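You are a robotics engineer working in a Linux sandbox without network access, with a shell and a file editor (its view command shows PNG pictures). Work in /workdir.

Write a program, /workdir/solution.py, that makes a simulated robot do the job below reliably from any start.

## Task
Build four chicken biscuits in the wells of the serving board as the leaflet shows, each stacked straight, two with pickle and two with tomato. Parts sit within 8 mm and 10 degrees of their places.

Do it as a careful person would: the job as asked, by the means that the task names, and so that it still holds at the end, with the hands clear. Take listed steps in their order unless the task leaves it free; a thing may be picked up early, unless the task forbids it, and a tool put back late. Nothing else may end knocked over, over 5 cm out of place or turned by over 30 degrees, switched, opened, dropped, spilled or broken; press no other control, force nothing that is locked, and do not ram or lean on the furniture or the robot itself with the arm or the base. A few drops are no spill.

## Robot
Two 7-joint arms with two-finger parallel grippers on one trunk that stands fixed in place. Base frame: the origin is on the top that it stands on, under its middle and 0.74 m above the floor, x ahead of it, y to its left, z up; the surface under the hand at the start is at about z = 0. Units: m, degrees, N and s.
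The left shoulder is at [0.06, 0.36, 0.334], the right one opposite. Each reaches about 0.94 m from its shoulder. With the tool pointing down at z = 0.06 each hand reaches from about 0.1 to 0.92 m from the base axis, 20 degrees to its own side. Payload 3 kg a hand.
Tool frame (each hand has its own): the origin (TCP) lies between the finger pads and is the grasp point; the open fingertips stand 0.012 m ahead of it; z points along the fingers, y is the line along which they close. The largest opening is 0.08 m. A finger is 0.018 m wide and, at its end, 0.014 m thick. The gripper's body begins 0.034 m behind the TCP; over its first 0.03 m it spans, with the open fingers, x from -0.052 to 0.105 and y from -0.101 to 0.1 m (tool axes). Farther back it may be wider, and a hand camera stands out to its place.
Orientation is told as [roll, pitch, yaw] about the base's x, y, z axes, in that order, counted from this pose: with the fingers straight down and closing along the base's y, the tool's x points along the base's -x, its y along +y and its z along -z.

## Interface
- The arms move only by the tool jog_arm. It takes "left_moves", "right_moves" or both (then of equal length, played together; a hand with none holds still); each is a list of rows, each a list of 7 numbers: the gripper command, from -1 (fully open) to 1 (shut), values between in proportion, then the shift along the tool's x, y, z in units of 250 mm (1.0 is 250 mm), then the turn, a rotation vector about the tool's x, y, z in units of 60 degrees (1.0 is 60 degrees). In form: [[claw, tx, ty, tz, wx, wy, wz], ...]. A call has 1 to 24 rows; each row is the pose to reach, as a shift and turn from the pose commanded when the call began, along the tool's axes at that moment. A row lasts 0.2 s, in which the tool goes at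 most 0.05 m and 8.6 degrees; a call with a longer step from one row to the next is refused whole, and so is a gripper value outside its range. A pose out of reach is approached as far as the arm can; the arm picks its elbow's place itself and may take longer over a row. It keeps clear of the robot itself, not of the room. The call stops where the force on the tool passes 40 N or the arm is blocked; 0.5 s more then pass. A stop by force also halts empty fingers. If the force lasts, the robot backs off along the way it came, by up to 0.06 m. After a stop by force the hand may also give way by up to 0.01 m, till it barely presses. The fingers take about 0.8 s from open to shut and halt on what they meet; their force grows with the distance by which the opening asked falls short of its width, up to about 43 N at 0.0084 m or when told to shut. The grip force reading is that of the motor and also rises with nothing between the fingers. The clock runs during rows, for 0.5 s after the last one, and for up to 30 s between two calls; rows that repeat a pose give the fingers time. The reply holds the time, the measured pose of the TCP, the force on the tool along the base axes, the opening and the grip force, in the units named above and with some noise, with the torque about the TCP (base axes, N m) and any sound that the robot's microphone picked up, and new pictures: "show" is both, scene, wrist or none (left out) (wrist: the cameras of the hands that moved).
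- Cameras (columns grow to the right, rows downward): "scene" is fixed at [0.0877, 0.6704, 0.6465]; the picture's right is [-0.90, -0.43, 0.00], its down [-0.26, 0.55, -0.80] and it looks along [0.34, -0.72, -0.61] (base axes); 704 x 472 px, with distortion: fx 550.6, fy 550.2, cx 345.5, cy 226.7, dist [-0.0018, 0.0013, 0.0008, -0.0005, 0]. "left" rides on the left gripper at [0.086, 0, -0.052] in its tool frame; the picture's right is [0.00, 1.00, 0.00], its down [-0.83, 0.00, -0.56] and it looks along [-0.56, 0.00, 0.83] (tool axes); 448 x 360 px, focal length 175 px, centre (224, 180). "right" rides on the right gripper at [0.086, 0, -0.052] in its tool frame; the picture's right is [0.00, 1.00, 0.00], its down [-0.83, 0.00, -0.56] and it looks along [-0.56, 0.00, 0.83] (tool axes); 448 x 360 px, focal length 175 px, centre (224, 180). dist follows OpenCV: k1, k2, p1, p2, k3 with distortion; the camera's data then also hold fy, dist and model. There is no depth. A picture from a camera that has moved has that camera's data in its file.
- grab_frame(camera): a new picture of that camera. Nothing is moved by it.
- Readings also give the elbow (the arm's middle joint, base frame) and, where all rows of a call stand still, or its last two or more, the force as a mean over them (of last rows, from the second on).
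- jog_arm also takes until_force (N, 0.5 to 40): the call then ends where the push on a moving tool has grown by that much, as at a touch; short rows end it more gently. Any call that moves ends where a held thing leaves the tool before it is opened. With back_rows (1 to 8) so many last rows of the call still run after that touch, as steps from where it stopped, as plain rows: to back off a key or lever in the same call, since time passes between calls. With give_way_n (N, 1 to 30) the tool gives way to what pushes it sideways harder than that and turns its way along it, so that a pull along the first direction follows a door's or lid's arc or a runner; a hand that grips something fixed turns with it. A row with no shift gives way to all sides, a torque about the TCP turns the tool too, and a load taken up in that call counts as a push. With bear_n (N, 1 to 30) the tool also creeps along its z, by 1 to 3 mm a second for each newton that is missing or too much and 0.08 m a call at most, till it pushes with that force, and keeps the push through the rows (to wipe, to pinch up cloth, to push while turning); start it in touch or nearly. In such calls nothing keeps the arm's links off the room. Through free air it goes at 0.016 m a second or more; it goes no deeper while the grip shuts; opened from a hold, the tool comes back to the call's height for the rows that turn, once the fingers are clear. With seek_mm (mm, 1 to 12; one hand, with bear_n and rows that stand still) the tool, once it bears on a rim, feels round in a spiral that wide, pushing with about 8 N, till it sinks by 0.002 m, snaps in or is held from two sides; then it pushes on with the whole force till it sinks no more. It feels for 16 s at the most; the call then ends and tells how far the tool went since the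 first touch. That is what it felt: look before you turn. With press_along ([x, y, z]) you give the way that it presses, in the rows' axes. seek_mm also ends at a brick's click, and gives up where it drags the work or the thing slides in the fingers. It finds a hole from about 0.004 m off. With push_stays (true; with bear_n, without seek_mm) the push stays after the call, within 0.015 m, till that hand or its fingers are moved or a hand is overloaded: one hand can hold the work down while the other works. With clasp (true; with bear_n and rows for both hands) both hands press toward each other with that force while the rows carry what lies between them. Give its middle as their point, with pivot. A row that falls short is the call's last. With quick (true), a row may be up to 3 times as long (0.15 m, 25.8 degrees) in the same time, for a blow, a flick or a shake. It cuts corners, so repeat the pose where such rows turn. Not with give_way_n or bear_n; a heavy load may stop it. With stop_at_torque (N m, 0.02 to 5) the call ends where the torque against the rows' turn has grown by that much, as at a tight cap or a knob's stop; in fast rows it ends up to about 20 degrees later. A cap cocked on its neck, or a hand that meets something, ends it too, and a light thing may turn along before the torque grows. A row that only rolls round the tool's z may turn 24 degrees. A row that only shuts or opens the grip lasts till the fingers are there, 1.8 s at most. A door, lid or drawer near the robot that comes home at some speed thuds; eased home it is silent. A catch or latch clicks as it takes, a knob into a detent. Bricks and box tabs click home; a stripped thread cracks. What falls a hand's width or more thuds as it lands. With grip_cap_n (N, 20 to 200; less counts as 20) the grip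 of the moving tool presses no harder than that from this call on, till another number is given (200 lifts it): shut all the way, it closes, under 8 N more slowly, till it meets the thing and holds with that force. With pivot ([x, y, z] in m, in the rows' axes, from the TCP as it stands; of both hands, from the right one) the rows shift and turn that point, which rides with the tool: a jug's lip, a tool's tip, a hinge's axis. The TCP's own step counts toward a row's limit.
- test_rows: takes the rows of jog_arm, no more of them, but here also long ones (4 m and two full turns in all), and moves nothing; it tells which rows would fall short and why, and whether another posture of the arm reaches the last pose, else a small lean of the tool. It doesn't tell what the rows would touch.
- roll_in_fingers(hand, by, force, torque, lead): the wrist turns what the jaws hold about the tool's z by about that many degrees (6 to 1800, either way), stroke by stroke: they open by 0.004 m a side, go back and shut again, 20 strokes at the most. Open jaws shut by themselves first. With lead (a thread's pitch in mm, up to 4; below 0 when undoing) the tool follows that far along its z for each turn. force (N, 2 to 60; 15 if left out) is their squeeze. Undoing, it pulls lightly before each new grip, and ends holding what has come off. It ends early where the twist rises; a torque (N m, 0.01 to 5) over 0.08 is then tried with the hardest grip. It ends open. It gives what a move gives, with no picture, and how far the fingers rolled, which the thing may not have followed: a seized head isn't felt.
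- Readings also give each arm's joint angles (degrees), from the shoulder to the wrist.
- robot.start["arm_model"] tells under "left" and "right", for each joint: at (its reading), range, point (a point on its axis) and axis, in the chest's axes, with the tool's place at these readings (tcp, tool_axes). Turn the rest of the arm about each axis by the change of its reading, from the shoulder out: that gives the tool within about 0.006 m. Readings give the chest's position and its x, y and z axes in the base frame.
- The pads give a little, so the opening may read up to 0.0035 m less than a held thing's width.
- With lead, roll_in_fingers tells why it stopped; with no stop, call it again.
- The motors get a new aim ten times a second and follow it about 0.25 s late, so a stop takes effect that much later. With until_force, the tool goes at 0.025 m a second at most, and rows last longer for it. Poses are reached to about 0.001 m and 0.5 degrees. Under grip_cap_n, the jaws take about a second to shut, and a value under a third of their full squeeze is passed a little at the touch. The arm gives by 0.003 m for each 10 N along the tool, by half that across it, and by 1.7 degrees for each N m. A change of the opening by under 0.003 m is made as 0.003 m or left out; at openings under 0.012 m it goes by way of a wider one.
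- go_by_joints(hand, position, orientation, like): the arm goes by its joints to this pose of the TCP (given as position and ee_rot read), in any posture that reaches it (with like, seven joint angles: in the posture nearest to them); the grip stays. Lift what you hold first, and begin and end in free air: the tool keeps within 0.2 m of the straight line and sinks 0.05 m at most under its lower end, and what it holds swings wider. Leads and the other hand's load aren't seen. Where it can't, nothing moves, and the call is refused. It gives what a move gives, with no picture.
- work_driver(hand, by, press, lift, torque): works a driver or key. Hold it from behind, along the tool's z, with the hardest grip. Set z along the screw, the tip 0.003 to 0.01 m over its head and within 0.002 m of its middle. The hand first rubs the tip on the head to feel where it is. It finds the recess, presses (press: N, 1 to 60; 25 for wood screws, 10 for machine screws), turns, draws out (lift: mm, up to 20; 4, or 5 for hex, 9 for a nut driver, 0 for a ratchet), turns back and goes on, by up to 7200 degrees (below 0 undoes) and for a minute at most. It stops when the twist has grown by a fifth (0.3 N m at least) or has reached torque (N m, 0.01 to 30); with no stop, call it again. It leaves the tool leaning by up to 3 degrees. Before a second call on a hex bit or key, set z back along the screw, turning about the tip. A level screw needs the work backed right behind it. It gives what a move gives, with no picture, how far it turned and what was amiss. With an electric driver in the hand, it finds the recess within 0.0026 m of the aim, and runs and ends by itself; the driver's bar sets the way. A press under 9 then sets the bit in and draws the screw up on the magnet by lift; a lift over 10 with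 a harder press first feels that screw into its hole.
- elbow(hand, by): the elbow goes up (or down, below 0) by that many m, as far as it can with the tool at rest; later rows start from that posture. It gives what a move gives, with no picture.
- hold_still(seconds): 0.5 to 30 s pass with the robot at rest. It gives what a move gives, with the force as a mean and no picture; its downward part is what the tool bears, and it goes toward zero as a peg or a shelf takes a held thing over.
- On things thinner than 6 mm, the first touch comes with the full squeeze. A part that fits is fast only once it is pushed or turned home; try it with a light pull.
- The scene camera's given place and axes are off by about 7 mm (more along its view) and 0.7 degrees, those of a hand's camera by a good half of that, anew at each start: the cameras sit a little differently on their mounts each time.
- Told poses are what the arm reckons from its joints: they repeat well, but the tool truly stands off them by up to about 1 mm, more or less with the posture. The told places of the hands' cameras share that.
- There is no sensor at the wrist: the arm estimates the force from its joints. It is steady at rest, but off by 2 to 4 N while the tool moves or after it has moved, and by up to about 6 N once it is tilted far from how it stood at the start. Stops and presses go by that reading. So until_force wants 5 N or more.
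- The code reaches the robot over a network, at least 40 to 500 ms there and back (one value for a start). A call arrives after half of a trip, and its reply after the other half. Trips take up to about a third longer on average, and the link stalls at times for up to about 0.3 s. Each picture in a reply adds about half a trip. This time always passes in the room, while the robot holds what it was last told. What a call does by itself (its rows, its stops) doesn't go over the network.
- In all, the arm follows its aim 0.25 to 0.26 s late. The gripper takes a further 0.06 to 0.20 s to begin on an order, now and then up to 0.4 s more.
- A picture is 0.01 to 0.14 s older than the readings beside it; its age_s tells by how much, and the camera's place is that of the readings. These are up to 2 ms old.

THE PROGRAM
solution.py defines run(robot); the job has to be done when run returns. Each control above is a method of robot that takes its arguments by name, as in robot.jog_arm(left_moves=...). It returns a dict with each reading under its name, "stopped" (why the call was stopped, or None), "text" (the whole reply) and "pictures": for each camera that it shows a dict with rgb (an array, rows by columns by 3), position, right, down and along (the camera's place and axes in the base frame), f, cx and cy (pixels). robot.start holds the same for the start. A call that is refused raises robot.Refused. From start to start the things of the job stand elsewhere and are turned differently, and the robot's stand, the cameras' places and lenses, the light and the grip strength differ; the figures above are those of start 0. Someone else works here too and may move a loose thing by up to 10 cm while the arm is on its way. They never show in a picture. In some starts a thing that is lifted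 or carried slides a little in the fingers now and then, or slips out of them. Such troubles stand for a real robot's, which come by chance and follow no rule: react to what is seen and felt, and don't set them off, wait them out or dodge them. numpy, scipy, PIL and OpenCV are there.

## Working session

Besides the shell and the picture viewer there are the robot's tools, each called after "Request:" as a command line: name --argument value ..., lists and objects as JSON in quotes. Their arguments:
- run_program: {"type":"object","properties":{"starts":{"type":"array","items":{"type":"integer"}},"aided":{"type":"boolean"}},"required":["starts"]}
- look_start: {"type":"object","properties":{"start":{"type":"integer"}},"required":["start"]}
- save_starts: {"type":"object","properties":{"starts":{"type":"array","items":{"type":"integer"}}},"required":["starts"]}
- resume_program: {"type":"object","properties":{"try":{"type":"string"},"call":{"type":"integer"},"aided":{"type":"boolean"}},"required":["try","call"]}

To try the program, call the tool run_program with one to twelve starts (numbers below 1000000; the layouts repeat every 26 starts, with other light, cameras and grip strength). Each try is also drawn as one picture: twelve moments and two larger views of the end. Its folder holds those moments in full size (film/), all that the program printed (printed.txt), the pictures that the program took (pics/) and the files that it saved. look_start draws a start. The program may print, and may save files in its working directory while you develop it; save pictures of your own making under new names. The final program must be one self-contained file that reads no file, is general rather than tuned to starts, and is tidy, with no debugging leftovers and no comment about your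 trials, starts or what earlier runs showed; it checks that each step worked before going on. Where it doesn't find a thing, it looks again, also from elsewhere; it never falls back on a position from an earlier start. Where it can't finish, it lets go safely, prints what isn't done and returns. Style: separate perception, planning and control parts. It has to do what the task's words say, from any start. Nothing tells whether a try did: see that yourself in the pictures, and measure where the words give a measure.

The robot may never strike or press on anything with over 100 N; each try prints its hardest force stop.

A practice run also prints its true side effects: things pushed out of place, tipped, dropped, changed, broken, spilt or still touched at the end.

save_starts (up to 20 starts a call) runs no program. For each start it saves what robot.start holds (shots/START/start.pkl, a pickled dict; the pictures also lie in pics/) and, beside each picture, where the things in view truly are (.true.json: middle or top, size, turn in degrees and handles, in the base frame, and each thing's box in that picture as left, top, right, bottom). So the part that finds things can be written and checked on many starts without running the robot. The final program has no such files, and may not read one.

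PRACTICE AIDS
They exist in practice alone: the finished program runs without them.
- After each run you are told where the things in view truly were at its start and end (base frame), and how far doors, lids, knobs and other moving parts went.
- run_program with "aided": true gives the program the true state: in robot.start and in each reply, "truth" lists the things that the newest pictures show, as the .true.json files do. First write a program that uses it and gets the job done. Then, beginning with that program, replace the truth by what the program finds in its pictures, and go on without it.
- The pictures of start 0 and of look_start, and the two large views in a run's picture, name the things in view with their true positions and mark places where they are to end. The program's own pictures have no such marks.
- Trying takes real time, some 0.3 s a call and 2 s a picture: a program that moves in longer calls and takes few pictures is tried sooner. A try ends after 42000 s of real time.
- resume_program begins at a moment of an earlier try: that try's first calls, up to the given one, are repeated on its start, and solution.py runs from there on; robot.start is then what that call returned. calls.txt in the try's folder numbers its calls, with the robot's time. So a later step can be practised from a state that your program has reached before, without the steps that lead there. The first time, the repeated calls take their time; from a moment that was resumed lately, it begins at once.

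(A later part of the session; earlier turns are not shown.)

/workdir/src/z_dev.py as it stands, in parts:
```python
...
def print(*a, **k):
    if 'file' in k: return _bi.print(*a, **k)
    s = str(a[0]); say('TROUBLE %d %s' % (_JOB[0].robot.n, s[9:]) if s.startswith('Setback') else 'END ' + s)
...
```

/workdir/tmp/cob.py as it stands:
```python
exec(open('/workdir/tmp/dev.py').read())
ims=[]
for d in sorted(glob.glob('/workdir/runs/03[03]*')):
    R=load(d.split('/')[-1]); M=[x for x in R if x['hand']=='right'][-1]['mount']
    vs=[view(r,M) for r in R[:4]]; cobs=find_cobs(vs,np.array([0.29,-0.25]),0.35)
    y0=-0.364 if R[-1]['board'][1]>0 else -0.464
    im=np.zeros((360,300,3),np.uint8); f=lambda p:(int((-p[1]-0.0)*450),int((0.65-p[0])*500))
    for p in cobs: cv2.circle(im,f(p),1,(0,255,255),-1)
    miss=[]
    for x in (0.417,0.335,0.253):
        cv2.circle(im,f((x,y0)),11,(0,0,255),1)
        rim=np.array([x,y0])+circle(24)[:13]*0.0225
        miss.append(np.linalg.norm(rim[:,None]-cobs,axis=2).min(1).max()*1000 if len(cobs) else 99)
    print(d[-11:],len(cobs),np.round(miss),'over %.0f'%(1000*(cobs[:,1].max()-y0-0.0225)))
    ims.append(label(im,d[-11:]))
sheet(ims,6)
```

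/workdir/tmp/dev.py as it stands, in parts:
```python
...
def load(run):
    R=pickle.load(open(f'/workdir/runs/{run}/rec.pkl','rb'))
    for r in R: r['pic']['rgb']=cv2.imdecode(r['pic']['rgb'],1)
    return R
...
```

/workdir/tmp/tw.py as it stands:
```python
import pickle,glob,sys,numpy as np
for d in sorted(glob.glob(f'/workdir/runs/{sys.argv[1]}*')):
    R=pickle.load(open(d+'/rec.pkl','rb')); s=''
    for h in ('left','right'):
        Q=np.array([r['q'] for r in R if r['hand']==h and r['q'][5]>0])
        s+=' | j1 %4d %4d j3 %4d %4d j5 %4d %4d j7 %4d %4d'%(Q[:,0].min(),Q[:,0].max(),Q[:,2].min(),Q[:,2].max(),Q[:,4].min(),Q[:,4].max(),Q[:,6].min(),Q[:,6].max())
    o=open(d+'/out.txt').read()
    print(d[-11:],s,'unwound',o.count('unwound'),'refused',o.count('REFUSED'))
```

```bash
cd /workdir; python tmp/tw.py 036; python tmp/res.py 036 | cut -c1-200; grep -h "reach\|REFUSED" runs/036*/out.txt | cut -c1-220; python - <<'E'
import pickle,glob,numpy as np
np.set_printoptions(linewidth=200,suppress=True,precision=0)
for d in sorted(glob.glob('runs/036*')):
  R=pickle.load(open(d+'/rec.pkl','rb'))
  for r in R:
    if r['hand']=='left' and 'place' in r['tag'] and r['pos'][0]<0.2: print(r['n'],r['tag'][:22].ljust(22),(r['pos']*1000).round(),r['q'])
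E
```

```text
036_start43  | j1   -1   58 j3  -18   94 j5  -17   80 j7  -63   68 | j1    6   50 j3   -4   28 j5  -20   22 j7  -14   90 unwound 16 refused 4
036_start69  | j1    2   60 j3  -17   95 j5  -14   84 j7  -64   66 | j1   12   54 j3  -10   29 j5  -17   21 j7  -14   88 unwound 17 refused 0
036_start95  | j1    1   60 j3  -18   93 j5  -17   82 j7  -63   68 | j1    8   52 j3   -5   28 j5  -20   22 j7  -13   92 unwound 16 refused 2
036_start43 t 658 placed 15 max 3.0 tilt 0 placings 16 board err 1.4 slid []
036_start69 t 604 placed 15 max 2.0 tilt 0 placings 16 board err 0.8 slid []
      TROUBLE 71 a biscuit base is not where it should be.
036_start95 t 556 placed 15 max 2.4 tilt 0 placings 16 board err 0.7 slid []
    reach 107 place left hand would fall short: row 7 (row 7: the arm would meet the robot's body; short by 0.007 m and 0.0 degrees; another posture of the arm reaches the last pose)
  !! call 348 go_by_joints REFUSED it found no way there; nothing moved
  !! call 348 go_by_joints REFUSED it found no way there; nothing moved
  !! call 377 go_by_joints REFUSED it found no way there; nothing moved
  !! call 377 go_by_joints REFUSED it found no way there; nothing moved
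  !! call 82 go_by_joints REFUSED it found no way there; nothing moved
  !! call 82 go_by_joints REFUSED it found no way there; nothing moved
58 check_hold<place       [150. -10.  77.] [ 44.   8.  29. 159. -15.  15.  42.]
64 look_for<place         [149.  -9.  76.] [ 42.   9.  30. 159. -17.  14.  44.]
110 check_hold<place       [145.  90.  77.] [  6.  -8.  81. 173.  46.  12.  -4.]
116 look_for<place         [146.  90.  76.] [ -2. -22.  95. 170.  70.  24. -20.]
328 check_hold<place       [149.  -9. 120.] [ 58.  -2.  19. 160.   2.  22.  30.]
334 look_for<place         [150.  -9. 118.] [ 57.  -2.  20. 160.   2.  21.  30.]
383 check_hold<place       [128.  83. 119.] [ 30. -25.  62. 173.  51.  29. -47.]
389 look_for<place         [127.  83. 118.] [ 15. -60.  86. 170.  80.  61. -63.]
56 check_hold<place       [148. -10.  78.] [ 47.   8.  27. 159. -14.  14.  42.]
62 look_for<place         [147. -10.  77.] [ 48.   8.  25. 159. -14.  15.  41.]
131 check_hold<place       [126.  85.  77.] [ 14.  -7.  75. 174.  40.  10. -40.]
137 look_for<place         [127.  85.  77.] [  3. -27.  95. 169.  74.  28. -63.]
355 check_hold<place       [145.  -8. 119.] [ 61.  -2.  16. 160.   2.  22.  30.]
361 look_for<place         [148.  -9. 118.] [ 60.  -2.  17. 160.   2.  22.  31.]
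409 check_hold<place       [125.  84. 118.] [ 30. -26.  63. 173.  52.  30. -47.]
415 look_for<place         [126.  83. 118.] [ 14. -73.  89. 169.  85.  73. -64.]
56 check_hold<place       [148.  -9.  77.] [ 44.   8.  29. 159. -18.  15.  44.]
62 look_for<place         [148.  -8.  76.] [ 43.   8.  29. 159. -17.  14.  44.]
115 check_hold<place       [126.  84.  78.] [ 15.  -7.  73. 174.  38.  11. -39.]
121 look_for<place         [127.  84.  76.] [  2. -16.  93. 170.  62.  18. -56.]
336 check_hold<place       [145.  -8. 116.] [ 61.  -1.  17. 160.   0.  22.  32.]
342 look_for<place         [146.  -7. 119.] [ 60.  -2.  18. 160.   2.  22.  31.]
390 check_hold<place       [127.  84. 118.] [ 30. -25.  63. 173.  51.  30. -47.]
396 look_for<place         [127.  83. 119.] [ 14. -66.  87. 169.  82.  67. -64.]
```

View /workdir/runs/036_start69/film.png

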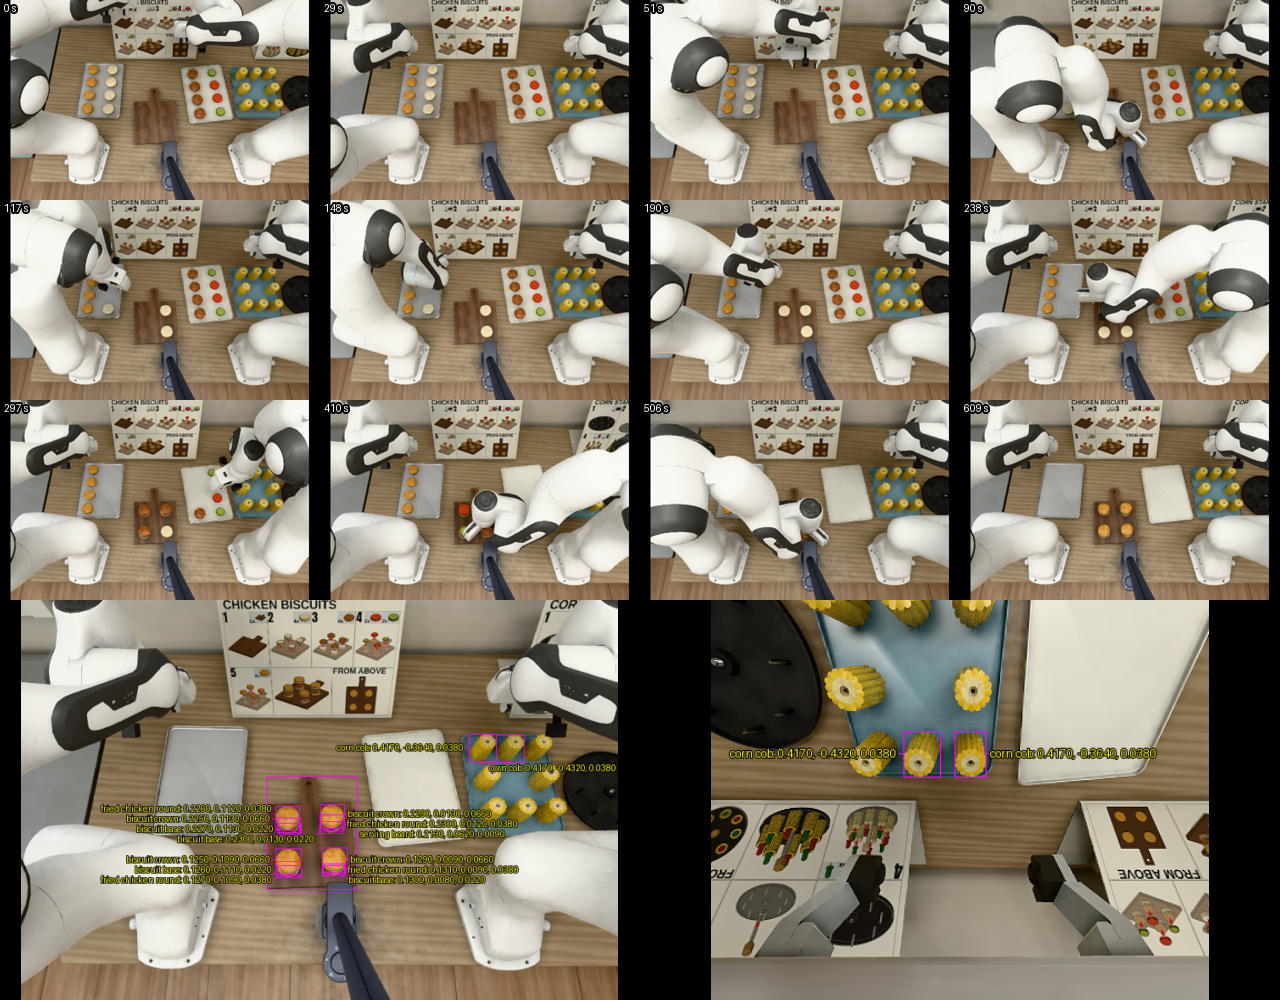

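```bash
cd /workdir; for f in runs/03*/out.txt; do grep "go_by_joints REFUSED" $f | awk '{print $3}' | uniq -c | awk '{print $1}'; done | sort | uniq -c; grep -B3 -A2 "go_by_joints REFUSED" runs/036_start43/out.txt | cut -c1-200 | head -20; grep -h "did not t" runs/03*/out.txt | head
```

```text
     97 2
    346 check_hold<pick t 574 l [0.3112, 0.3837, 0.0585] w 0.0535 F 2.5 it crown [0.312, 0.384, 0.051] rel [0.8, 0.4, 18.5] tilt 0 55.4/0.1 53.5/2.2
      held ([-0.3, 0.0, 18.0], 'q 0.98 face 0.75')
    unwound left 348 [58.0, 13.0, -44.0, 147.0, -157.0, -25.0, -26.0] ['set_folded', 'place', '~place', 'bring']
  !! call 348 go_by_joints REFUSED it found no way there; nothing moved
  !! call 348 go_by_joints REFUSED it found no way there; nothing moved
    354 check_hold<place t 590 l [0.2523, 0.1116, 0.1185] w 0.0535 F 2.7 it crown [0.251, 0.112, 0.111] rel [1.3, 0.4, 18.5] tilt 0 
      held ([-0.6, 0.0, 18.0], 'q 0.85 face 0.82')
--
    375 check_hold<pick t 624 l [0.2514, 0.3869, 0.0578] w 0.0524 F 1.9 it crown [0.252, 0.387, 0.051] rel [3.0, -0.4, 17.6] tilt 8 55.4/0.1 52.7/0.7 61.6/0.1 54.5/0.1 52.4/2.6
      held ([-0.4, -0.0, 18.0], 'q 0.96 face 0.70')
    unwound left 377 [58.0, 13.0, -45.0, 147.0, -157.0, -25.0, -26.0] ['set_folded', 'place', '~place', 'bring']
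  !! call 377 go_by_joints REFUSED it found no way there; nothing moved
  !! call 377 go_by_joints REFUSED it found no way there; nothing moved
    383 check_hold<place t 640 l [0.1278, 0.0834, 0.1188] w 0.0524 F 2.6 it crown [0.128, 0.084, 0.112] rel [0.7, 0.2, 17.8] tilt 0 
      held ([-0.6, 0.0, 18.0], 'q 0.95 face 0.82')
```

Request:
run_program --starts '[57,58,59,60,37,39,40,41,44,45,46,47]' --aided true

```text
start 57: the program ran to its end; ended at 642 s after 442 calls; force stops 0; side effects: none; picture: runs/037_start57/film.png
truly, at the start (base frame, m): serving board middle [0.282, 0.069, 0.009], turned -92.0 degrees; biscuit base middle [0.19, 0.298, 0.012], turned -93.0 degrees; fried chicken round middle [0.15, -0.129, 0.013], turned -62.0 degrees; pickle slice middle [0.145, -0.229, 0.008], turned -31.0 degrees; biscuit crown middle [0.195, 0.398, 0.015], turned 0.0 degrees; biscuit base middle [0.26, 0.295, 0.012], turned -26.0 degrees; fried chicken round middle [0.22, -0.133, 0.013], turned 5.0 degrees; tomato slice middle [0.215, -0.233, 0.008], turned 36.0 degrees; biscuit crown middle [0.265, 0.395, 0.015], turned 67.0 degrees; biscuit base middle [0.33, 0.291, 0.012], turned 41.0 degrees; fried chicken round middle [0.29, -0.137, 0.013], turned 72.0 degrees; tomato slice middle [0.285, -0.236, 0.008], turned 103.0 degrees; biscuit crown middle [0.335, 0.391, 0.015], turned 134.0 degrees; biscuit base middle [0.4, 0.287, 0.012], turned 108.0 degrees; fried chicken round middle [0.36, -0.14, 0.013], turned 139.0 degrees; pickle slice middle [0.355, -0.24, 0.008], turned 170.0 degrees
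truly, at the end (base frame, m): serving board middle [0.282, 0.069, 0.009], turned -92.0 degrees; biscuit base middle [0.202, 0.122, 0.022], turned 47.0 degrees; fried chicken round middle [0.195, 0.022, 0.038], turned 165.0 degrees; biscuit crown middle [0.201, 0.122, 0.066], turned 151.0 degrees; biscuit base middle [0.302, 0.118, 0.022], turned -167.0 degrees; fried chicken round middle [0.296, 0.019, 0.038], turned 140.0 degrees; biscuit crown middle [0.3, 0.119, 0.066], turned -72.0 degrees; biscuit base middle [0.199, 0.021, 0.022], turned -149.0 degrees; fried chicken round middle [0.199, 0.124, 0.038], turned 77.0 degrees; biscuit crown middle [0.197, 0.022, 0.066], turned -127.0 degrees; biscuit base middle [0.295, 0.018, 0.022], turned 138.0 degrees; fried chicken round middle [0.299, 0.118, 0.038], turned 169.0 degrees; biscuit crown middle [0.296, 0.019, 0.066], turned -129.0 degrees; corn cob middle [0.417, -0.364, 0.038], turned 110.0 degrees; corn cob middle [0.417, -0.432, 0.038], turned 150.0 degrees; corn cob middle [0.335, -0.364, 0.038], turned 30.0 degrees

start 58: the program ran to its end; ended at 604 s after 445 calls; force stops 0; side effects: none; picture: runs/037_start58/film.png
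truly, at the start (base frame, m): serving board middle [0.359, 0.001, 0.009], turned -88.0 degrees; biscuit base middle [0.2, 0.24, 0.012], turned -91.0 degrees; fried chicken round middle [0.23, -0.188, 0.013], turned -57.0 degrees; pickle slice middle [0.234, -0.288, 0.008], turned -26.0 degrees; biscuit crown middle [0.202, 0.34, 0.015], turned 2.0 degrees; biscuit base middle [0.27, 0.239, 0.012], turned -24.0 degrees; fried chicken round middle [0.3, -0.185, 0.013], turned 10.0 degrees; tomato slice middle [0.304, -0.285, 0.008], turned 41.0 degrees; biscuit crown middle [0.272, 0.339, 0.015], turned 69.0 degrees; biscuit base middle [0.34, 0.237, 0.012], turned 43.0 degrees; fried chicken round middle [0.37, -0.183, 0.013], turned 77.0 degrees; tomato slice middle [0.374, -0.283, 0.008], turned 108.0 degrees; biscuit crown middle [0.342, 0.337, 0.015], turned 136.0 degrees; biscuit base middle [0.41, 0.236, 0.012], turned 110.0 degrees; fried chicken round middle [0.44, -0.181, 0.013], turned 144.0 degrees; pickle slice middle [0.444, -0.281, 0.008], turned 175.0 degrees
truly, at the end (base frame, m): serving board middle [0.359, 0.001, 0.009], turned -88.0 degrees; biscuit base middle [0.272, 0.047, 0.022], turned 120.0 degrees; fried chicken round middle [0.275, -0.053, 0.038], turned 88.0 degrees; pickle slice middle [0.375, -0.049, 0.051], turned -178.0 degrees; biscuit crown middle [0.27, 0.048, 0.066], turned -149.0 degrees; biscuit base middle [0.371, 0.05, 0.022], turned -164.0 degrees; fried chicken round middle [0.376, -0.05, 0.038], turned 144.0 degrees; tomato slice middle [0.276, -0.052, 0.051], turned 163.0 degrees; biscuit crown middle [0.371, 0.051, 0.066], turned -76.0 degrees; biscuit base middle [0.277, -0.053, 0.022], turned 3.0 degrees;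 fried chicken round middle [0.271, 0.047, 0.038], turned 116.0 degrees; tomato slice middle [0.371, 0.051, 0.051], turned 99.0 degrees; biscuit crown middle [0.275, -0.052, 0.066], turned -10.0 degrees; biscuit base middle [0.374, -0.049, 0.022], turned 140.0 degrees; fried chicken round middle [0.37, 0.051, 0.038], turned 146.0 degrees; pickle slice middle [0.271, 0.047, 0.051], turned -175.0 degrees

start 59: the program ran to its end; ended at 619 s after 413 calls; force stops 0; side effects: none; picture: runs/037_start59/film.png
truly, at the start (base frame, m): serving board middle [0.319, -0.03, 0.009], turned -92.0 degrees; biscuit base middle [0.22, 0.153, 0.012], turned -92.0 degrees; fried chicken round middle [0.216, -0.24, 0.013], turned -53.0 degrees; pickle slice middle [0.227, -0.339, 0.008], turned -22.0 degrees; biscuit crown middle [0.223, 0.253, 0.015], turned 1.0 degrees; biscuit base middle [0.29, 0.151, 0.012], turned -25.0 degrees; fried chicken round middle [0.285, -0.232, 0.013], turned 14.0 degrees; tomato slice middle [0.297, -0.332, 0.008], turned 45.0 degrees; biscuit crown middle [0.293, 0.251, 0.015], turned 68.0 degrees; biscuit base middle [0.36, 0.149, 0.012], turned 42.0 degrees; fried chicken round middle [0.355, -0.224, 0.013], turned 81.0 degrees; tomato slice middle [0.366, -0.324, 0.008], turned 112.0 degrees; biscuit crown middle [0.363, 0.249, 0.015], turned 135.0 degrees; biscuit base middle [0.43, 0.147, 0.012], turned 109.0 degrees; fried chicken round middle [0.425, -0.217, 0.013], turned 148.0 degrees; pickle slice middle [0.436, -0.316, 0.008], turned 179.0 degrees
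truly, at the end (base frame, m): serving board middle [0.319, -0.03, 0.009], turned -92.0 degrees; biscuit base middle [0.236, 0.023, 0.022], turned 121.0 degrees; fried chicken round middle [0.232, -0.077, 0.038], turned 90.0 degrees; pickle slice middle [0.332, -0.081, 0.051], turned -178.0 degrees; biscuit crown middle [0.237, 0.023, 0.066], turned -146.0 degrees; biscuit base middle [0.337, 0.019, 0.022], turned -65.0 degrees; fried chicken round middle [0.332, -0.08, 0.038], turned 14.0 degrees; tomato slice middle [0.233, -0.078, 0.051], turned 169.0 degrees; biscuit crown middle [0.336, 0.02, 0.066], turned -77.0 degrees; biscuit base middle [0.232, -0.078, 0.022], turned 3.0 degrees; fried chicken round middle [0.236, 0.023, 0.038], turned 112.0 degrees; tomato slice middle [0.336, 0.019, 0.051], turned 163.0 degrees; biscuit crown middle [0.233, -0.077, 0.066], turned 175.0 degrees; biscuit base middle [0.332, -0.081, 0.022], turned 109.0 degrees; fried chicken round middle [0.336, 0.019, 0.038], turned 168.0 degrees; pickle slice middle [0.235, 0.023, 0.051], turned 179.0 degrees

start 60: the program ran to its end; ended at 677 s after 416 calls; force stops 0; side effects: none; picture: runs/037_start60/film.png
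truly, at the start (base frame, m): serving board middle [0.312, 0.069, 0.009], turned -92.0 degrees; biscuit base middle [0.211, 0.259, 0.012], turned -81.0 degrees; fried chicken round middle [0.24, -0.142, 0.013], turned -54.0 degrees; pickle slice middle [0.248, -0.242, 0.008], turned -23.0 degrees; biscuit crown middle [0.195, 0.358, 0.015], turned 12.0 degrees; biscuit base middle [0.28, 0.271, 0.012], turned -14.0 degrees; fried chicken round middle [0.31, -0.136, 0.013], turned 13.0 degrees; tomato slice middle [0.318, -0.236, 0.008], turned 44.0 degrees; biscuit crown middle [0.264, 0.37, 0.015], turned 79.0 degrees; biscuit base middle [0.349, 0.282, 0.012], turned 53.0 degrees; fried chicken round middle [0.379, -0.131, 0.013], turned 80.0 degrees; tomato slice middle [0.387, -0.23, 0.008], turned 111.0 degrees; biscuit crown middle [0.333, 0.381, 0.015], turned 146.0 degrees; biscuit base middle [0.418, 0.294, 0.012], turned 120.0 degrees; fried chicken round middle [0.449, -0.125, 0.013], turned 147.0 degrees; pickle slice middle [0.457, -0.225, 0.008], turned 178.0 degrees
truly, at the end (base frame, m): serving board middle [0.312, 0.069, 0.009], turned -92.0 degrees; biscuit base middle [0.228, 0.122, 0.022], turned 123.0 degrees; fried chicken round middle [0.227, 0.023, 0.038], turned 85.0 degrees; biscuit crown middle [0.23, 0.122, 0.066], turned -166.0 degrees; biscuit base middle [0.33, 0.118, 0.022], turned -161.0 degrees; fried chicken round middle [0.325, 0.019, 0.038], turned 53.0 degrees; biscuit crown middle [0.329, 0.118, 0.066], turned -73.0 degrees; biscuit base middle [0.226, 0.021, 0.022], turned -102.0 degrees; fried chicken round middle [0.229, 0.122, 0.038], turned 122.0 degrees; biscuit crown middle [0.226, 0.022, 0.066], turned -8.0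 degrees; biscuit base middle [0.324, 0.018, 0.022], turned 141.0 degrees; fried chicken round middle [0.33, 0.119, 0.038], turned 146.0 degrees; biscuit crown middle [0.325, 0.019, 0.066], turned -127.0 degrees; corn cob middle [0.417, -0.364, 0.038], turned 110.0 degrees; corn cob middle [0.417, -0.432, 0.038], turned 150.0 degrees; corn cob middle [0.335, -0.364, 0.038], turned 30.0 degrees

start 37: the program ran to its end; ended at 646 s after 466 calls; force stops 0; side effects: none; picture: runs/037_start37/film.png
truly, at the start (base frame, m): serving board middle [0.331, 0.057, 0.009], turned -89.0 degrees; biscuit base middle [0.181, 0.31, 0.012], turned -97.0 degrees; fried chicken round middle [0.213, -0.133, 0.013], turned -61.0 degrees; pickle slice middle [0.209, -0.233, 0.008], turned -30.0 degrees; biscuit crown middle [0.193, 0.409, 0.015], turned -4.0 degrees; biscuit base middle [0.251, 0.302, 0.012], turned -30.0 degrees; fried chicken round middle [0.282, -0.136, 0.013], turned 6.0 degrees; tomato slice middle [0.279, -0.236, 0.008], turned 37.0 degrees; biscuit crown middle [0.262, 0.401, 0.015], turned 63.0 degrees; biscuit base middle [0.32, 0.294, 0.012], turned 37.0 degrees; fried chicken round middle [0.352, -0.139, 0.013], turned 73.0 degrees; tomato slice middle [0.349, -0.239, 0.008], turned 104.0 degrees; biscuit crown middle [0.332, 0.393, 0.015], turned 130.0 degrees; biscuit base middle [0.39, 0.286, 0.012], turned 104.0 degrees; fried chicken round middle [0.422, -0.142, 0.013], turned 140.0 degrees; pickle slice middle [0.418, -0.241, 0.008], turned 171.0 degrees
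truly, at the end (base frame, m): serving board middle [0.331, 0.057, 0.009], turned -89.0 degrees; biscuit base middle [0.247, 0.106, 0.022], turned 115.0 degrees; fried chicken round middle [0.247, 0.006, 0.038], turned 83.0 degrees; biscuit crown middle [0.245, 0.107, 0.066], turned 136.0 degrees; biscuit base middle [0.347, 0.107, 0.022], turned -162.0 degrees; fried chicken round middle [0.346, 0.007, 0.038], turned -34.0 degrees; tomato slice middle [0.246, 0.006, 0.051], turned -173.0 degrees; biscuit crown middle [0.345, 0.107, 0.066], turned -148.0 degrees; biscuit base middle [0.247, 0.005, 0.022], turned 38.0 degrees; fried chicken round middle [0.245, 0.107, 0.038], turned 33.0 degrees; tomato slice middle [0.346, 0.107, 0.051], turned 74.0 degrees; biscuit crown middle [0.247, 0.006, 0.066], turned -86.0 degrees; biscuit base middle [0.347, 0.007, 0.022], turned 84.0 degrees; fried chicken round middle [0.346, 0.108, 0.038], turned 139.0 degrees; biscuit crown middle [0.345, 0.007, 0.066], turned 177.0 degrees; corn cob middle [0.417, -0.364, 0.038], turned 110.0 degrees

start 39: the program ran to its end; ended at 603 s after 402 calls; force stops 0; side effects: none; picture: runs/037_start39/film.png
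truly, at the start (base frame, m): serving board middle [0.352, 0.063, 0.009], turned -85.0 degrees; biscuit base middle [0.188, 0.254, 0.012], turned -92.0 degrees; fried chicken round middle [0.229, -0.134, 0.013], turned -63.0 degrees; pickle slice middle [0.223, -0.234, 0.008], turned -32.0 degrees; biscuit crown middle [0.191, 0.354, 0.015], turned 1.0 degrees; biscuit base middle [0.258, 0.252, 0.012], turned -25.0 degrees; fried chicken round middle [0.299, -0.139, 0.013], turned 4.0 degrees; tomato slice middle [0.293, -0.238, 0.008], turned 35.0 degrees; biscuit crown middle [0.261, 0.352, 0.015], turned 68.0 degrees; biscuit base middle [0.328, 0.25, 0.012], turned 42.0 degrees; fried chicken round middle [0.369, -0.143, 0.013], turned 71.0 degrees; tomato slice middle [0.363, -0.243, 0.008], turned 102.0 degrees; biscuit crown middle [0.331, 0.35, 0.015], turned 135.0 degrees; biscuit base middle [0.398, 0.248, 0.012], turned 109.0 degrees; fried chicken round middle [0.439, -0.148, 0.013], turned 138.0 degrees; pickle slice middle [0.433, -0.248, 0.008], turned 169.0 degrees
truly, at the end (base frame, m): serving board middle [0.352, 0.063, 0.009], turned -85.0 degrees; biscuit base middle [0.264, 0.106, 0.022], turned 118.0 degrees; fried chicken round middle [0.272, 0.006, 0.038], turned 84.0 degrees; biscuit crown middle [0.261, 0.105, 0.066], turned 174.0 degrees; biscuit base middle [0.363, 0.114, 0.022], turned -166.0 degrees; fried chicken round middle [0.37, 0.014, 0.038], turned -35.0 degrees; biscuit crown middle [0.361, 0.114, 0.066], turned -69.0 degrees; biscuit base middle [0.272, 0.005, 0.022], turned -95.0 degrees; fried chicken round middle [0.264, 0.105, 0.038], turned 32.0 degrees; biscuit crown middle [0.271, 0.005, 0.066], turned -3.0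 degrees; biscuit base middle [0.371, 0.014, 0.022], turned 79.0 degrees; fried chicken round middle [0.362, 0.114, 0.038], turned 138.0 degrees; biscuit crown middle [0.37, 0.013, 0.066], turned 172.0 degrees; corn cob middle [0.417, -0.367, 0.038], turned 109.0 degrees; corn cob middle [0.417, -0.432, 0.038], turned 150.0 degrees; corn cob middle [0.335, -0.364, 0.038], turned 30.0 degrees

start 40: the program ran to its end; ended at 573 s after 398 calls; force stops 0; side effects: none; picture: runs/037_start40/film.png
truly, at the start (base frame, m): serving board middle [0.316, -0.037, 0.009], turned -89.0 degrees; biscuit base middle [0.208, 0.196, 0.012], turned -94.0 degrees; fried chicken round middle [0.227, -0.236, 0.013], turned -56.0 degrees; pickle slice middle [0.233, -0.336, 0.008], turned -25.0 degrees; biscuit crown middle [0.215, 0.296, 0.015], turned -1.0 degrees; biscuit base middle [0.278, 0.191, 0.012], turned -27.0 degrees; fried chicken round middle [0.297, -0.232, 0.013], turned 11.0 degrees; tomato slice middle [0.303, -0.332, 0.008], turned 42.0 degrees; biscuit crown middle [0.285, 0.291, 0.015], turned 66.0 degrees; biscuit base middle [0.348, 0.186, 0.012], turned 40.0 degrees; fried chicken round middle [0.367, -0.228, 0.013], turned 78.0 degrees; tomato slice middle [0.373, -0.328, 0.008], turned 109.0 degrees; biscuit crown middle [0.355, 0.286, 0.015], turned 133.0 degrees; biscuit base middle [0.418, 0.182, 0.012], turned 107.0 degrees; fried chicken round middle [0.437, -0.224, 0.013], turned 145.0 degrees; pickle slice middle [0.443, -0.323, 0.008], turned 176.0 degrees
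truly, at the end (base frame, m): serving board middle [0.316, -0.037, 0.009], turned -89.0 degrees; biscuit base middle [0.229, 0.012, 0.022], turned 124.0 degrees; fried chicken round middle [0.233, -0.089, 0.038], turned 88.0 degrees; pickle slice middle [0.332, -0.087, 0.051], turned 108.0 degrees; biscuit crown middle [0.229, 0.012, 0.066], turned -148.0 degrees; biscuit base middle [0.33, 0.013, 0.022], turned -159.0 degrees; fried chicken round middle [0.332, -0.087, 0.038], turned 143.0 degrees; biscuit crown middle [0.33, 0.013, 0.066], turned -78.0 degrees; biscuit base middle [0.231, -0.089, 0.022], turned 0.0 degrees; fried chicken round middle [0.231, 0.011, 0.038], turned 118.0 degrees; biscuit crown middle [0.231, -0.088, 0.066], turned -3.0 degrees; biscuit base middle [0.331, -0.087, 0.022], turned 87.0 degrees; fried chicken round middle [0.329, 0.013, 0.038], turned 145.0 degrees; biscuit crown middle [0.33, -0.087, 0.066], turned -180.0 degrees; corn cob middle [0.417, -0.464, 0.038], turned 110.0 degrees; corn cob middle [0.335, -0.464, 0.038], turned 30.0 degrees

start 41: the program ran to its end; ended at 698 s after 505 calls; force stops 0; side effects: none; picture: runs/037_start41/film.png
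truly, at the start (base frame, m): serving board middle [0.299, 0.04, 0.009], turned -85.0 degrees; biscuit base middle [0.217, 0.23, 0.012], turned -83.0 degrees; fried chicken round middle [0.228, -0.149, 0.013], turned -58.0 degrees; pickle slice middle [0.229, -0.249, 0.008], turned -27.0 degrees; biscuit crown middle [0.206, 0.33, 0.015], turned 10.0 degrees; biscuit base middle [0.287, 0.238, 0.012], turned -16.0 degrees; fried chicken round middle [0.298, -0.149, 0.013], turned 9.0 degrees; tomato slice middle [0.299, -0.249, 0.008], turned 40.0 degrees; biscuit crown middle [0.275, 0.338, 0.015], turned 77.0 degrees; biscuit base middle [0.356, 0.247, 0.012], turned 51.0 degrees; fried chicken round middle [0.368, -0.148, 0.013], turned 76.0 degrees; tomato slice middle [0.369, -0.248, 0.008], turned 107.0 degrees; biscuit crown middle [0.345, 0.346, 0.015], turned 144.0 degrees; biscuit base middle [0.426, 0.255, 0.012], turned 118.0 degrees; fried chicken round middle [0.438, -0.147, 0.013], turned 143.0 degrees; pickle slice middle [0.439, -0.247, 0.008], turned 174.0 degrees
truly, at the end (base frame, m): serving board middle [0.299, 0.04, 0.009], turned -85.0 degrees; biscuit base middle [0.21, 0.083, 0.022], turned 126.0 degrees; fried chicken round middle [0.217, -0.017, 0.038], turned 80.0 degrees; biscuit crown middle [0.209, 0.082, 0.066], turned -158.0 degrees; biscuit base middle [0.31, 0.091, 0.022], turned -168.0 degrees; fried chicken round middle [0.318, -0.008, 0.038], turned -36.0 degrees; biscuit crown middle [0.311, 0.09, 0.066], turned -67.0 degrees; biscuit base middle [0.219, -0.016, 0.022], turned 80.0 degrees; fried chicken round middle [0.21, 0.085, 0.038], turned 116.0 degrees; biscuit crown middle [0.218, -0.017, 0.066], turned -3.0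 degrees; biscuit base middle [0.317, -0.009, 0.022], turned 137.0 degrees; fried chicken round middle [0.309, 0.092, 0.038], turned 144.0 degrees; biscuit crown middle [0.318, -0.01, 0.066], turned -129.0 degrees; corn cob middle [0.417, -0.364, 0.038], turned 110.0 degrees; corn cob middle [0.417, -0.432, 0.038], turned 150.0 degrees; corn cob middle [0.335, -0.364, 0.038], turned 30.0 degrees

start 44: the program ran to its end; ended at 630 s after 400 calls; force stops 0; side effects: none; picture: runs/037_start44/film.png
truly, at the start (base frame, m): serving board middle [0.345, 0.063, 0.009], turned -90.0 degrees; biscuit base middle [0.21, 0.288, 0.012], turned -90.0 degrees; fried chicken round middle [0.213, -0.131, 0.013], turned -62.0 degrees; pickle slice middle [0.208, -0.23, 0.008], turned -31.0 degrees; biscuit crown middle [0.21, 0.388, 0.015], turned 3.0 degrees; biscuit base middle [0.28, 0.287, 0.012], turned -23.0 degrees; fried chicken round middle [0.283, -0.134, 0.013], turned 5.0 degrees; tomato slice middle [0.278, -0.234, 0.008], turned 36.0 degrees; biscuit crown middle [0.28, 0.387, 0.015], turned 70.0 degrees; biscuit base middle [0.35, 0.287, 0.012], turned 44.0 degrees; fried chicken round middle [0.353, -0.137, 0.013], turned 72.0 degrees; tomato slice middle [0.348, -0.237, 0.008], turned 103.0 degrees; biscuit crown middle [0.35, 0.387, 0.015], turned 137.0 degrees; biscuit base middle [0.42, 0.286, 0.012], turned 111.0 degrees; fried chicken round middle [0.423, -0.141, 0.013], turned 139.0 degrees; pickle slice middle [0.418, -0.241, 0.008], turned 170.0 degrees
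truly, at the end (base frame, m): serving board middle [0.345, 0.063, 0.009], turned -90.0 degrees; biscuit base middle [0.259, 0.113, 0.022], turned 115.0 degrees; fried chicken round middle [0.262, 0.013, 0.038], turned 81.0 degrees; biscuit crown middle [0.257, 0.113, 0.066], turned -157.0 degrees; biscuit base middle [0.359, 0.113, 0.022], turned -165.0 degrees; fried chicken round middle [0.36, 0.013, 0.038], turned -34.0 degrees; tomato slice middle [0.26, 0.012, 0.051], turned -174.0 degrees; biscuit crown middle [0.36, 0.113, 0.066], turned -147.0 degrees; biscuit base middle [0.261, 0.012, 0.022], turned -102.0 degrees; fried chicken round middle [0.26, 0.113, 0.038], turned 33.0 degrees; tomato slice middle [0.359, 0.113, 0.051], turned 74.0 degrees; biscuit crown middle [0.26, 0.013, 0.066], turned -79.0 degrees; biscuit base middle [0.36, 0.013, 0.022], turned 110.0 degrees; fried chicken round middle [0.361, 0.114, 0.038], turned 119.0 degrees; biscuit crown middle [0.358, 0.013, 0.066], turned -156.0 degrees; corn cob middle [0.417, -0.364, 0.038], turned 110.0 degrees

start 45: the program ran to its end; ended at 557 s after 402 calls; force stops 0; side effects: none; picture: runs/037_start45/film.png
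truly, at the start (base frame, m): serving board middle [0.27, 0.014, 0.009], turned -87.0 degrees; biscuit base middle [0.212, 0.272, 0.012], turned -103.0 degrees; fried chicken round middle [0.213, -0.199, 0.013], turned -57.0 degrees; biscuit crown middle [0.234, 0.369, 0.015], turned -10.0 degrees; biscuit base middle [0.28, 0.256, 0.012], turned -36.0 degrees; fried chicken round middle [0.282, -0.196, 0.013], turned 10.0 degrees; tomato slice middle [0.287, -0.296, 0.008], turned 41.0 degrees; biscuit crown middle [0.302, 0.354, 0.015], turned 57.0 degrees; biscuit base middle [0.348, 0.241, 0.012], turned 31.0 degrees; fried chicken round middle [0.352, -0.193, 0.013], turned 77.0 degrees; tomato slice middle [0.357, -0.293, 0.008], turned 108.0 degrees; biscuit crown middle [0.37, 0.338, 0.015], turned 124.0 degrees; biscuit base middle [0.416, 0.225, 0.012], turned 98.0 degrees; fried chicken round middle [0.422, -0.19, 0.013], turned 144.0 degrees; pickle slice middle [0.426, -0.29, 0.008], turned 175.0 degrees; biscuit crown middle [0.439, 0.323, 0.015], turned -169.0 degrees
truly, at the end (base frame, m): serving board middle [0.27, 0.014, 0.009], turned -87.0 degrees; biscuit base middle [0.181, 0.06, 0.022], turned 72.0 degrees; fried chicken round middle [0.188, -0.041, 0.038], turned 132.0 degrees; pickle slice middle [0.287, -0.034, 0.051], turned 172.0 degrees; biscuit crown middle [0.18, 0.06, 0.066], turned 112.0 degrees; biscuit base middle [0.283, 0.065, 0.022], turned -170.0 degrees; fried chicken round middle [0.287, -0.034, 0.038], turned 144.0 degrees; biscuit crown middle [0.28, 0.064, 0.066], turned -151.0 degrees; biscuit base middle [0.188, -0.04, 0.022], turned -34.0 degrees; fried chicken round middle [0.183, 0.061, 0.038], turned 162.0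 degrees; tomato slice middle [0.282, 0.065, 0.051], turned -135.0 degrees; biscuit crown middle [0.187, -0.04, 0.066], turned 49.0 degrees; biscuit base middle [0.288, -0.035, 0.022], turned 88.0 degrees; fried chicken round middle [0.282, 0.066, 0.038], turned 164.0 degrees; biscuit crown middle [0.286, -0.035, 0.066], turned -179.0 degrees; corn cob middle [0.417, -0.414, 0.038], turned 110.0 degrees

start 46: the program ran to its end; ended at 655 s after 424 calls; force stops 0; side effects: none; picture: runs/037_start46/film.png
truly, at the start (base frame, m): serving board middle [0.34, 0.01, 0.009], turned -90.0 degrees; biscuit base middle [0.2, 0.225, 0.012], turned -97.0 degrees; fried chicken round middle [0.23, -0.173, 0.013], turned -58.0 degrees; pickle slice middle [0.232, -0.273, 0.008], turned -27.0 degrees; biscuit crown middle [0.212, 0.324, 0.015], turned -4.0 degrees; biscuit base middle [0.269, 0.216, 0.012], turned -30.0 degrees; fried chicken round middle [0.3, -0.172, 0.013], turned 9.0 degrees; tomato slice middle [0.302, -0.272, 0.008], turned 40.0 degrees; biscuit crown middle [0.281, 0.315, 0.015], turned 63.0 degrees; biscuit base middle [0.339, 0.208, 0.012], turned 37.0 degrees; fried chicken round middle [0.37, -0.171, 0.013], turned 76.0 degrees; tomato slice middle [0.372, -0.271, 0.008], turned 107.0 degrees; biscuit crown middle [0.351, 0.307, 0.015], turned 130.0 degrees; biscuit base middle [0.408, 0.199, 0.012], turned 104.0 degrees; fried chicken round middle [0.44, -0.169, 0.013], turned 143.0 degrees; pickle slice middle [0.442, -0.269, 0.008], turned 174.0 degrees
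truly, at the end (base frame, m): serving board middle [0.34, 0.01, 0.009], turned -90.0 degrees; biscuit base middle [0.255, 0.06, 0.022], turned 118.0 degrees; fried chicken round middle [0.256, -0.04, 0.038], turned 84.0 degrees; biscuit crown middle [0.254, 0.061, 0.066], turned -150.0 degrees; biscuit base middle [0.356, 0.06, 0.022], turned -165.0 degrees; fried chicken round middle [0.355, -0.04, 0.038], turned 154.0 degrees; biscuit crown middle [0.355, 0.061, 0.066], turned -76.0 degrees; biscuit base middle [0.256, -0.039, 0.022], turned 7.0 degrees; fried chicken round middle [0.256, 0.059, 0.038], turned 116.0 degrees; biscuit crown middle [0.255, -0.04, 0.066], turned 1.0 degrees; biscuit base middle [0.356, -0.041, 0.022], turned 84.0 degrees; fried chicken round middle [0.354, 0.059, 0.038], turned 143.0 degrees; biscuit crown middle [0.353, -0.04, 0.066], turned 177.0 degrees; corn cob middle [0.417, -0.414, 0.038], turned 110.0 degrees; corn cob middle [0.335, -0.414, 0.038], turned 30.0 degrees; corn cob middle [0.417, -0.482, 0.038], turned 150.0 degrees

start 47: the program ran to its end; ended at 633 s after 414 calls; force stops 0; side effects: none; picture: runs/037_start47/film.png
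truly, at the start (base frame, m): serving board middle [0.307, 0.056, 0.009], turned -91.0 degrees; biscuit base middle [0.196, 0.288, 0.012], turned -102.0 degrees; fried chicken round middle [0.226, -0.141, 0.013], turned -60.0 degrees; pickle slice middle [0.224, -0.241, 0.008], turned -29.0 degrees; biscuit crown middle [0.216, 0.386, 0.015], turned -9.0 degrees; biscuit base middle [0.264, 0.274, 0.012], turned -35.0 degrees; fried chicken round middle [0.296, -0.142, 0.013], turned 7.0 degrees; tomato slice middle [0.294, -0.242, 0.008], turned 38.0 degrees; biscuit crown middle [0.285, 0.372, 0.015], turned 58.0 degrees; biscuit base middle [0.333, 0.259, 0.012], turned 32.0 degrees; fried chicken round middle [0.366, -0.144, 0.013], turned 74.0 degrees; tomato slice middle [0.364, -0.244, 0.008], turned 105.0 degrees; biscuit crown middle [0.353, 0.357, 0.015], turned 125.0 degrees; biscuit base middle [0.401, 0.245, 0.012], turned 99.0 degrees; fried chicken round middle [0.436, -0.145, 0.013], turned 141.0 degrees; pickle slice middle [0.434, -0.245, 0.008], turned 172.0 degrees
truly, at the end (base frame, m): serving board middle [0.307, 0.056, 0.009], turned -91.0 degrees; biscuit base middle [0.225, 0.109, 0.022], turned 116.0 degrees; fried chicken round middle [0.22, 0.008, 0.038], turned 87.0 degrees; biscuit crown middle [0.223, 0.109, 0.066], turned 153.0 degrees; biscuit base middle [0.324, 0.106, 0.022], turned -167.0 degrees; fried chicken round middle [0.32, 0.005, 0.038], turned 56.0 degrees; tomato slice middle [0.22, 0.008, 0.051], turned 36.0 degrees; biscuit crown middle [0.323, 0.106, 0.066], turned -155.0 degrees; biscuit base middle [0.222, 0.008, 0.022], turned -98.0 degrees; fried chicken round middle [0.223, 0.107, 0.038], turned 34.0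 degrees; tomato slice middle [0.322, 0.106, 0.051], turned 165.0 degrees; biscuit crown middle [0.22, 0.008, 0.066], turned -85.0 degrees; biscuit base middle [0.322, 0.006, 0.022], turned 79.0 degrees; fried chicken round middle [0.322, 0.106, 0.038], turned 141.0 degrees; biscuit crown middle [0.318, 0.005, 0.066], turned 172.0 degrees; corn cob middle [0.417, -0.364, 0.038], turned 110.0 degrees
```

```bash
cd /workdir; python tmp/res.py 037 | cut -c1-200; python tmp/tw.py 037 | cut -c1-130; grep -h "reach " runs/037*/out.txt | cut -c1-200 | head -20; grep "grasp .* slice" runs/037_start39/out.txt runs/037_start41/out.txt runs/037_start47/out.txt runs/035_start53/out.txt | cut -c1-150; sed -i 's/03\[03\]\*/037*/; s/R\[:4\]/R[:5]/' tmp/cob.py; python tmp/cob.py | awk '{printf "%s; ", $0} END {print ""}'
```

```text
037_start37 t 641 placed 15 max 1.9 tilt 0 placings 16 board err 1.5 slid []
      TROUBLE 63 the jaws did not meet a biscuit base.
037_start39 t 599 placed 15 max 2.1 tilt 0 placings 16 board err 0.8 slid ['112: base x3 z0 t1']
037_start40 t 570 placed 15 max 1.2 tilt 0 placings 16 board err 0.4 slid ['288:slice x-5 z-1 t0']
037_start41 t 694 placed 15 max 2.6 tilt 0 placings 16 board err 1.2 slid []
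      TROUBLE 186 a chicken round slipped out of the fingers.
      ODD fried chicken round [0.323, -0.07, 0.023] tilt 15
      grasp chicken round [0.3226, -0.0665, 0.0174] SLANT 24@-90 dz 15 r 0.394 off 3 yaw 80 lean 0/0 fold 0 cost 1.01
      TROUBLE 215 a chicken round sits askew in the fingers.
037_start44 t 625 placed 15 max 3.0 tilt 0 placings 16 board err 1.1 slid ['388:crown x-3 z1 t1']
037_start45 t 554 placed 15 max 2.6 tilt 0 placings 16 board err 1.7 slid []
037_start46 t 652 placed 15 max 1.4 tilt 0 placings 16 board err 0.5 slid ['411:crown x-4 z-0 t0']
      TROUBLE 162 a chicken round is not where it should be.
037_start47 t 629 placed 15 max 2.6 tilt 0 placings 16 board err 1.0 slid []
037_start57 t 639 placed 15 max 3.8 tilt 0 placings 16 board err 1.3 slid ['319:slice x-4 z-1 t0']
037_start58 t 600 placed 15 max 2.3 tilt 0 placings 16 board err 0.7 slid []
      TROUBLE 253 a tomato slice is not where it should be.
037_start59 t 614 placed 15 max 1.3 tilt 0 placings 16 board err 0.8 slid []
      TROUBLE 159 a chicken round is not where it should be.
037_start60 t 671 placed 15 max 2.0 tilt 0 placings 16 board err 0.7 slid []
037_start37  | j1   -3   48 j3  -13   23 j5   -9   23 j7  -15   63 | j1    5   46 j3   -3   19 j5  -21   23 j7  -14   75 unwound 1
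037_start39  | j1   -3   42 j3    0   24 j5  -11   23 j7  -15   61 | j1    1   44 j3   -1   29 j5  -22   24 j7  -15   82 unwound 1
037_start40  | j1    4   56 j3   -6   23 j5  -14   22 j7  -14   73 | j1    1   42 j3   -1   24 j5  -10   23 j7  -15   69 unwound 1
037_start41  | j1    1   44 j3   -1   25 j5  -12   24 j7  -19   72 | j1    4   49 j3   -8   22 j5  -12   23 j7  -28   86 unwound 1
037_start44  | j1   -2   43 j3   -1   20 j5   -8   24 j7  -15   63 | j1   10   55 j3   -7   18 j5  -13   22 j7  -14   72 unwound 1
037_start45  | j1    0   48 j3   -2   32 j5  -15   23 j7  -14   64 | j1    1   46 j3   -2   32 j5  -23   23 j7  -19   77 unwound 1
037_start46  | j1    2   49 j3   -4   22 j5  -11   22 j7  -15   66 | j1    3   42 j3   -9   20 j5  -18   24 j7  -18   75 unwound 1
037_start47  | j1   -4   42 j3    1   29 j5  -10   24 j7  -15   70 | j1    4   47 j3   -1   41 j5  -16   23 j7  -15   99 unwound 1
037_start57  | j1  -20   49 j3  -15   98 j5  -11   70 j7  -47   58 | j1    7   47 j3   -4   33 j5  -27   22 j7  -14   76 unwound 2
037_start58  | j1   -8   43 j3    1   28 j5  -17   26 j7  -16   72 | j1    0   42 j3  -12   20 j5  -12   24 j7  -15   73 unwound 1
037_start59  | j1   10   63 j3   -9   31 j5  -15   22 j7  -16   77 | j1   -2   36 j3  -10   32 j5  -18   24 j7  -16   75 unwound 1
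037_start60  | j1  -32   46 j3  -15   99 j5   -9   60 j7  -35   67 | j1    4   50 j3   -1   26 j5  -12   23 j7  -15   85 unwound 1
    reach 371 bring left hand would fall short: row 2 (row 2: joint 5, 6 at its end (1 is at the shoulder); short by 0.01 m and 3.0 degrees; another posture of the arm reaches the last pose)
runs/037_start39/out.txt:  grasp pickle slice [0.4323, -0.2478, 0.004]  r 0.389 off 0 yaw -10 lean 0/0 fold 0 cost 5.33
runs/037_start39/out.txt:  grasp tomato slice [0.3627, -0.2433, 0.004]  r 0.324 off 0 yaw -60 lean 0/0 fold 0 cost 0.67
runs/037_start39/out.txt:  grasp tomato slice [0.2995, -0.1468, 0.004]  r 0.321 off 0 yaw 0 lean 0/0 fold 0 cost 0.00
runs/037_start39/out.txt:  grasp pickle slice [0.2228, -0.2343, 0.004]  r 0.206 off 0 yaw 158 lean 0/-3 fold 1 cost 1.67
runs/037_start41/out.txt:  grasp pickle slice [0.4381, -0.2477, 0.004]  r 0.394 off 0 yaw 20 lean 0/0 fold 0 cost 3.85
runs/037_start41/out.txt:  grasp tomato slice [0.3682, -0.248, 0.004]  r 0.328 off 0 yaw -60 lean 0/0 fold 0 cost 0.67
runs/037_start41/out.txt:  grasp tomato slice [0.2982, -0.2484, 0.004]  r 0.263 off 0 yaw 235 lean 0/0 fold 1 cost 0.36
runs/037_start41/out.txt:  grasp pickle slice [0.2285, -0.2492, 0.004]  r 0.202 off 0 yaw 233 lean 0/-4 fold 1 cost 1.64
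runs/037_start47/out.txt:  grasp pickle slice [0.4348, -0.2449, 0.004]  r 0.392 off 0 yaw 20 lean 0/0 fold 0 cost 4.45
runs/037_start47/out.txt:  grasp tomato slice [0.3649, -0.2435, 0.004]  r 0.326 off 0 yaw -50 lean 0/0 fold 0 cost 0.63
runs/037_start47/out.txt:  grasp tomato slice [0.365, -0.2443, 0.004]  r 0.326 off 0 yaw -60 lean 0/0 fold 0 cost 0.67
runs/037_start47/out.txt:  grasp tomato slice [0.3341, -0.1788, 0.004]  r 0.329 off 0 yaw 0 lean 0/0 fold 0 cost 0.00
runs/037_start47/out.txt:  grasp pickle slice [0.2244, -0.2407, 0.004]  r 0.203 off 0 yaw 156 lean 0/-3 fold 1 cost 1.67
runs/035_start53/out.txt:  grasp pickle slice [0.4174, -0.2471, 0.004]  r 0.375 off 0 yaw 30 lean 0/0 fold 0 cost 4.39
runs/035_start53/out.txt:  grasp tomato slice [0.3475, -0.2475, 0.004]  r 0.309 off 0 yaw -50 lean 0/0 fold 0 cost 0.56
runs/035_start53/out.txt:  grasp tomato slice [0.2772, -0.2478, 0.004]  r 0.244 off 0 yaw 247 lean 0/0 fold 1 cost 0.44
runs/035_start53/out.txt:  grasp pickle slice [0.2073, -0.2482, 0.004]  r 0.185 off 0 yaw 167 lean 0/-8 fold 1 cost 2.11
037_start37 738 [3. 5. 4.] over 2; 037_start39 738 [4. 5. 4.] over 2; 037_start40 569 [5. 8. 5.] over 7; 037_start41 708 [3. 5. 6.] over 2; 037_start44 762 [3. 5. 6.] over 2; 037_start45 816 [49. 49. 49.] over -49; 037_start46 880 [49. 49. 49.] over -49; 037_start47 696 [4. 5. 5.] over 2; 037_start57 762 [3. 5. 4.] over 2; 037_start58 752 [ 9. 43. 14.] over 52; 037_start59 626 [4. 8. 5.] over 7; 037_start60 841 [3. 3. 4.] over 2; 
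```

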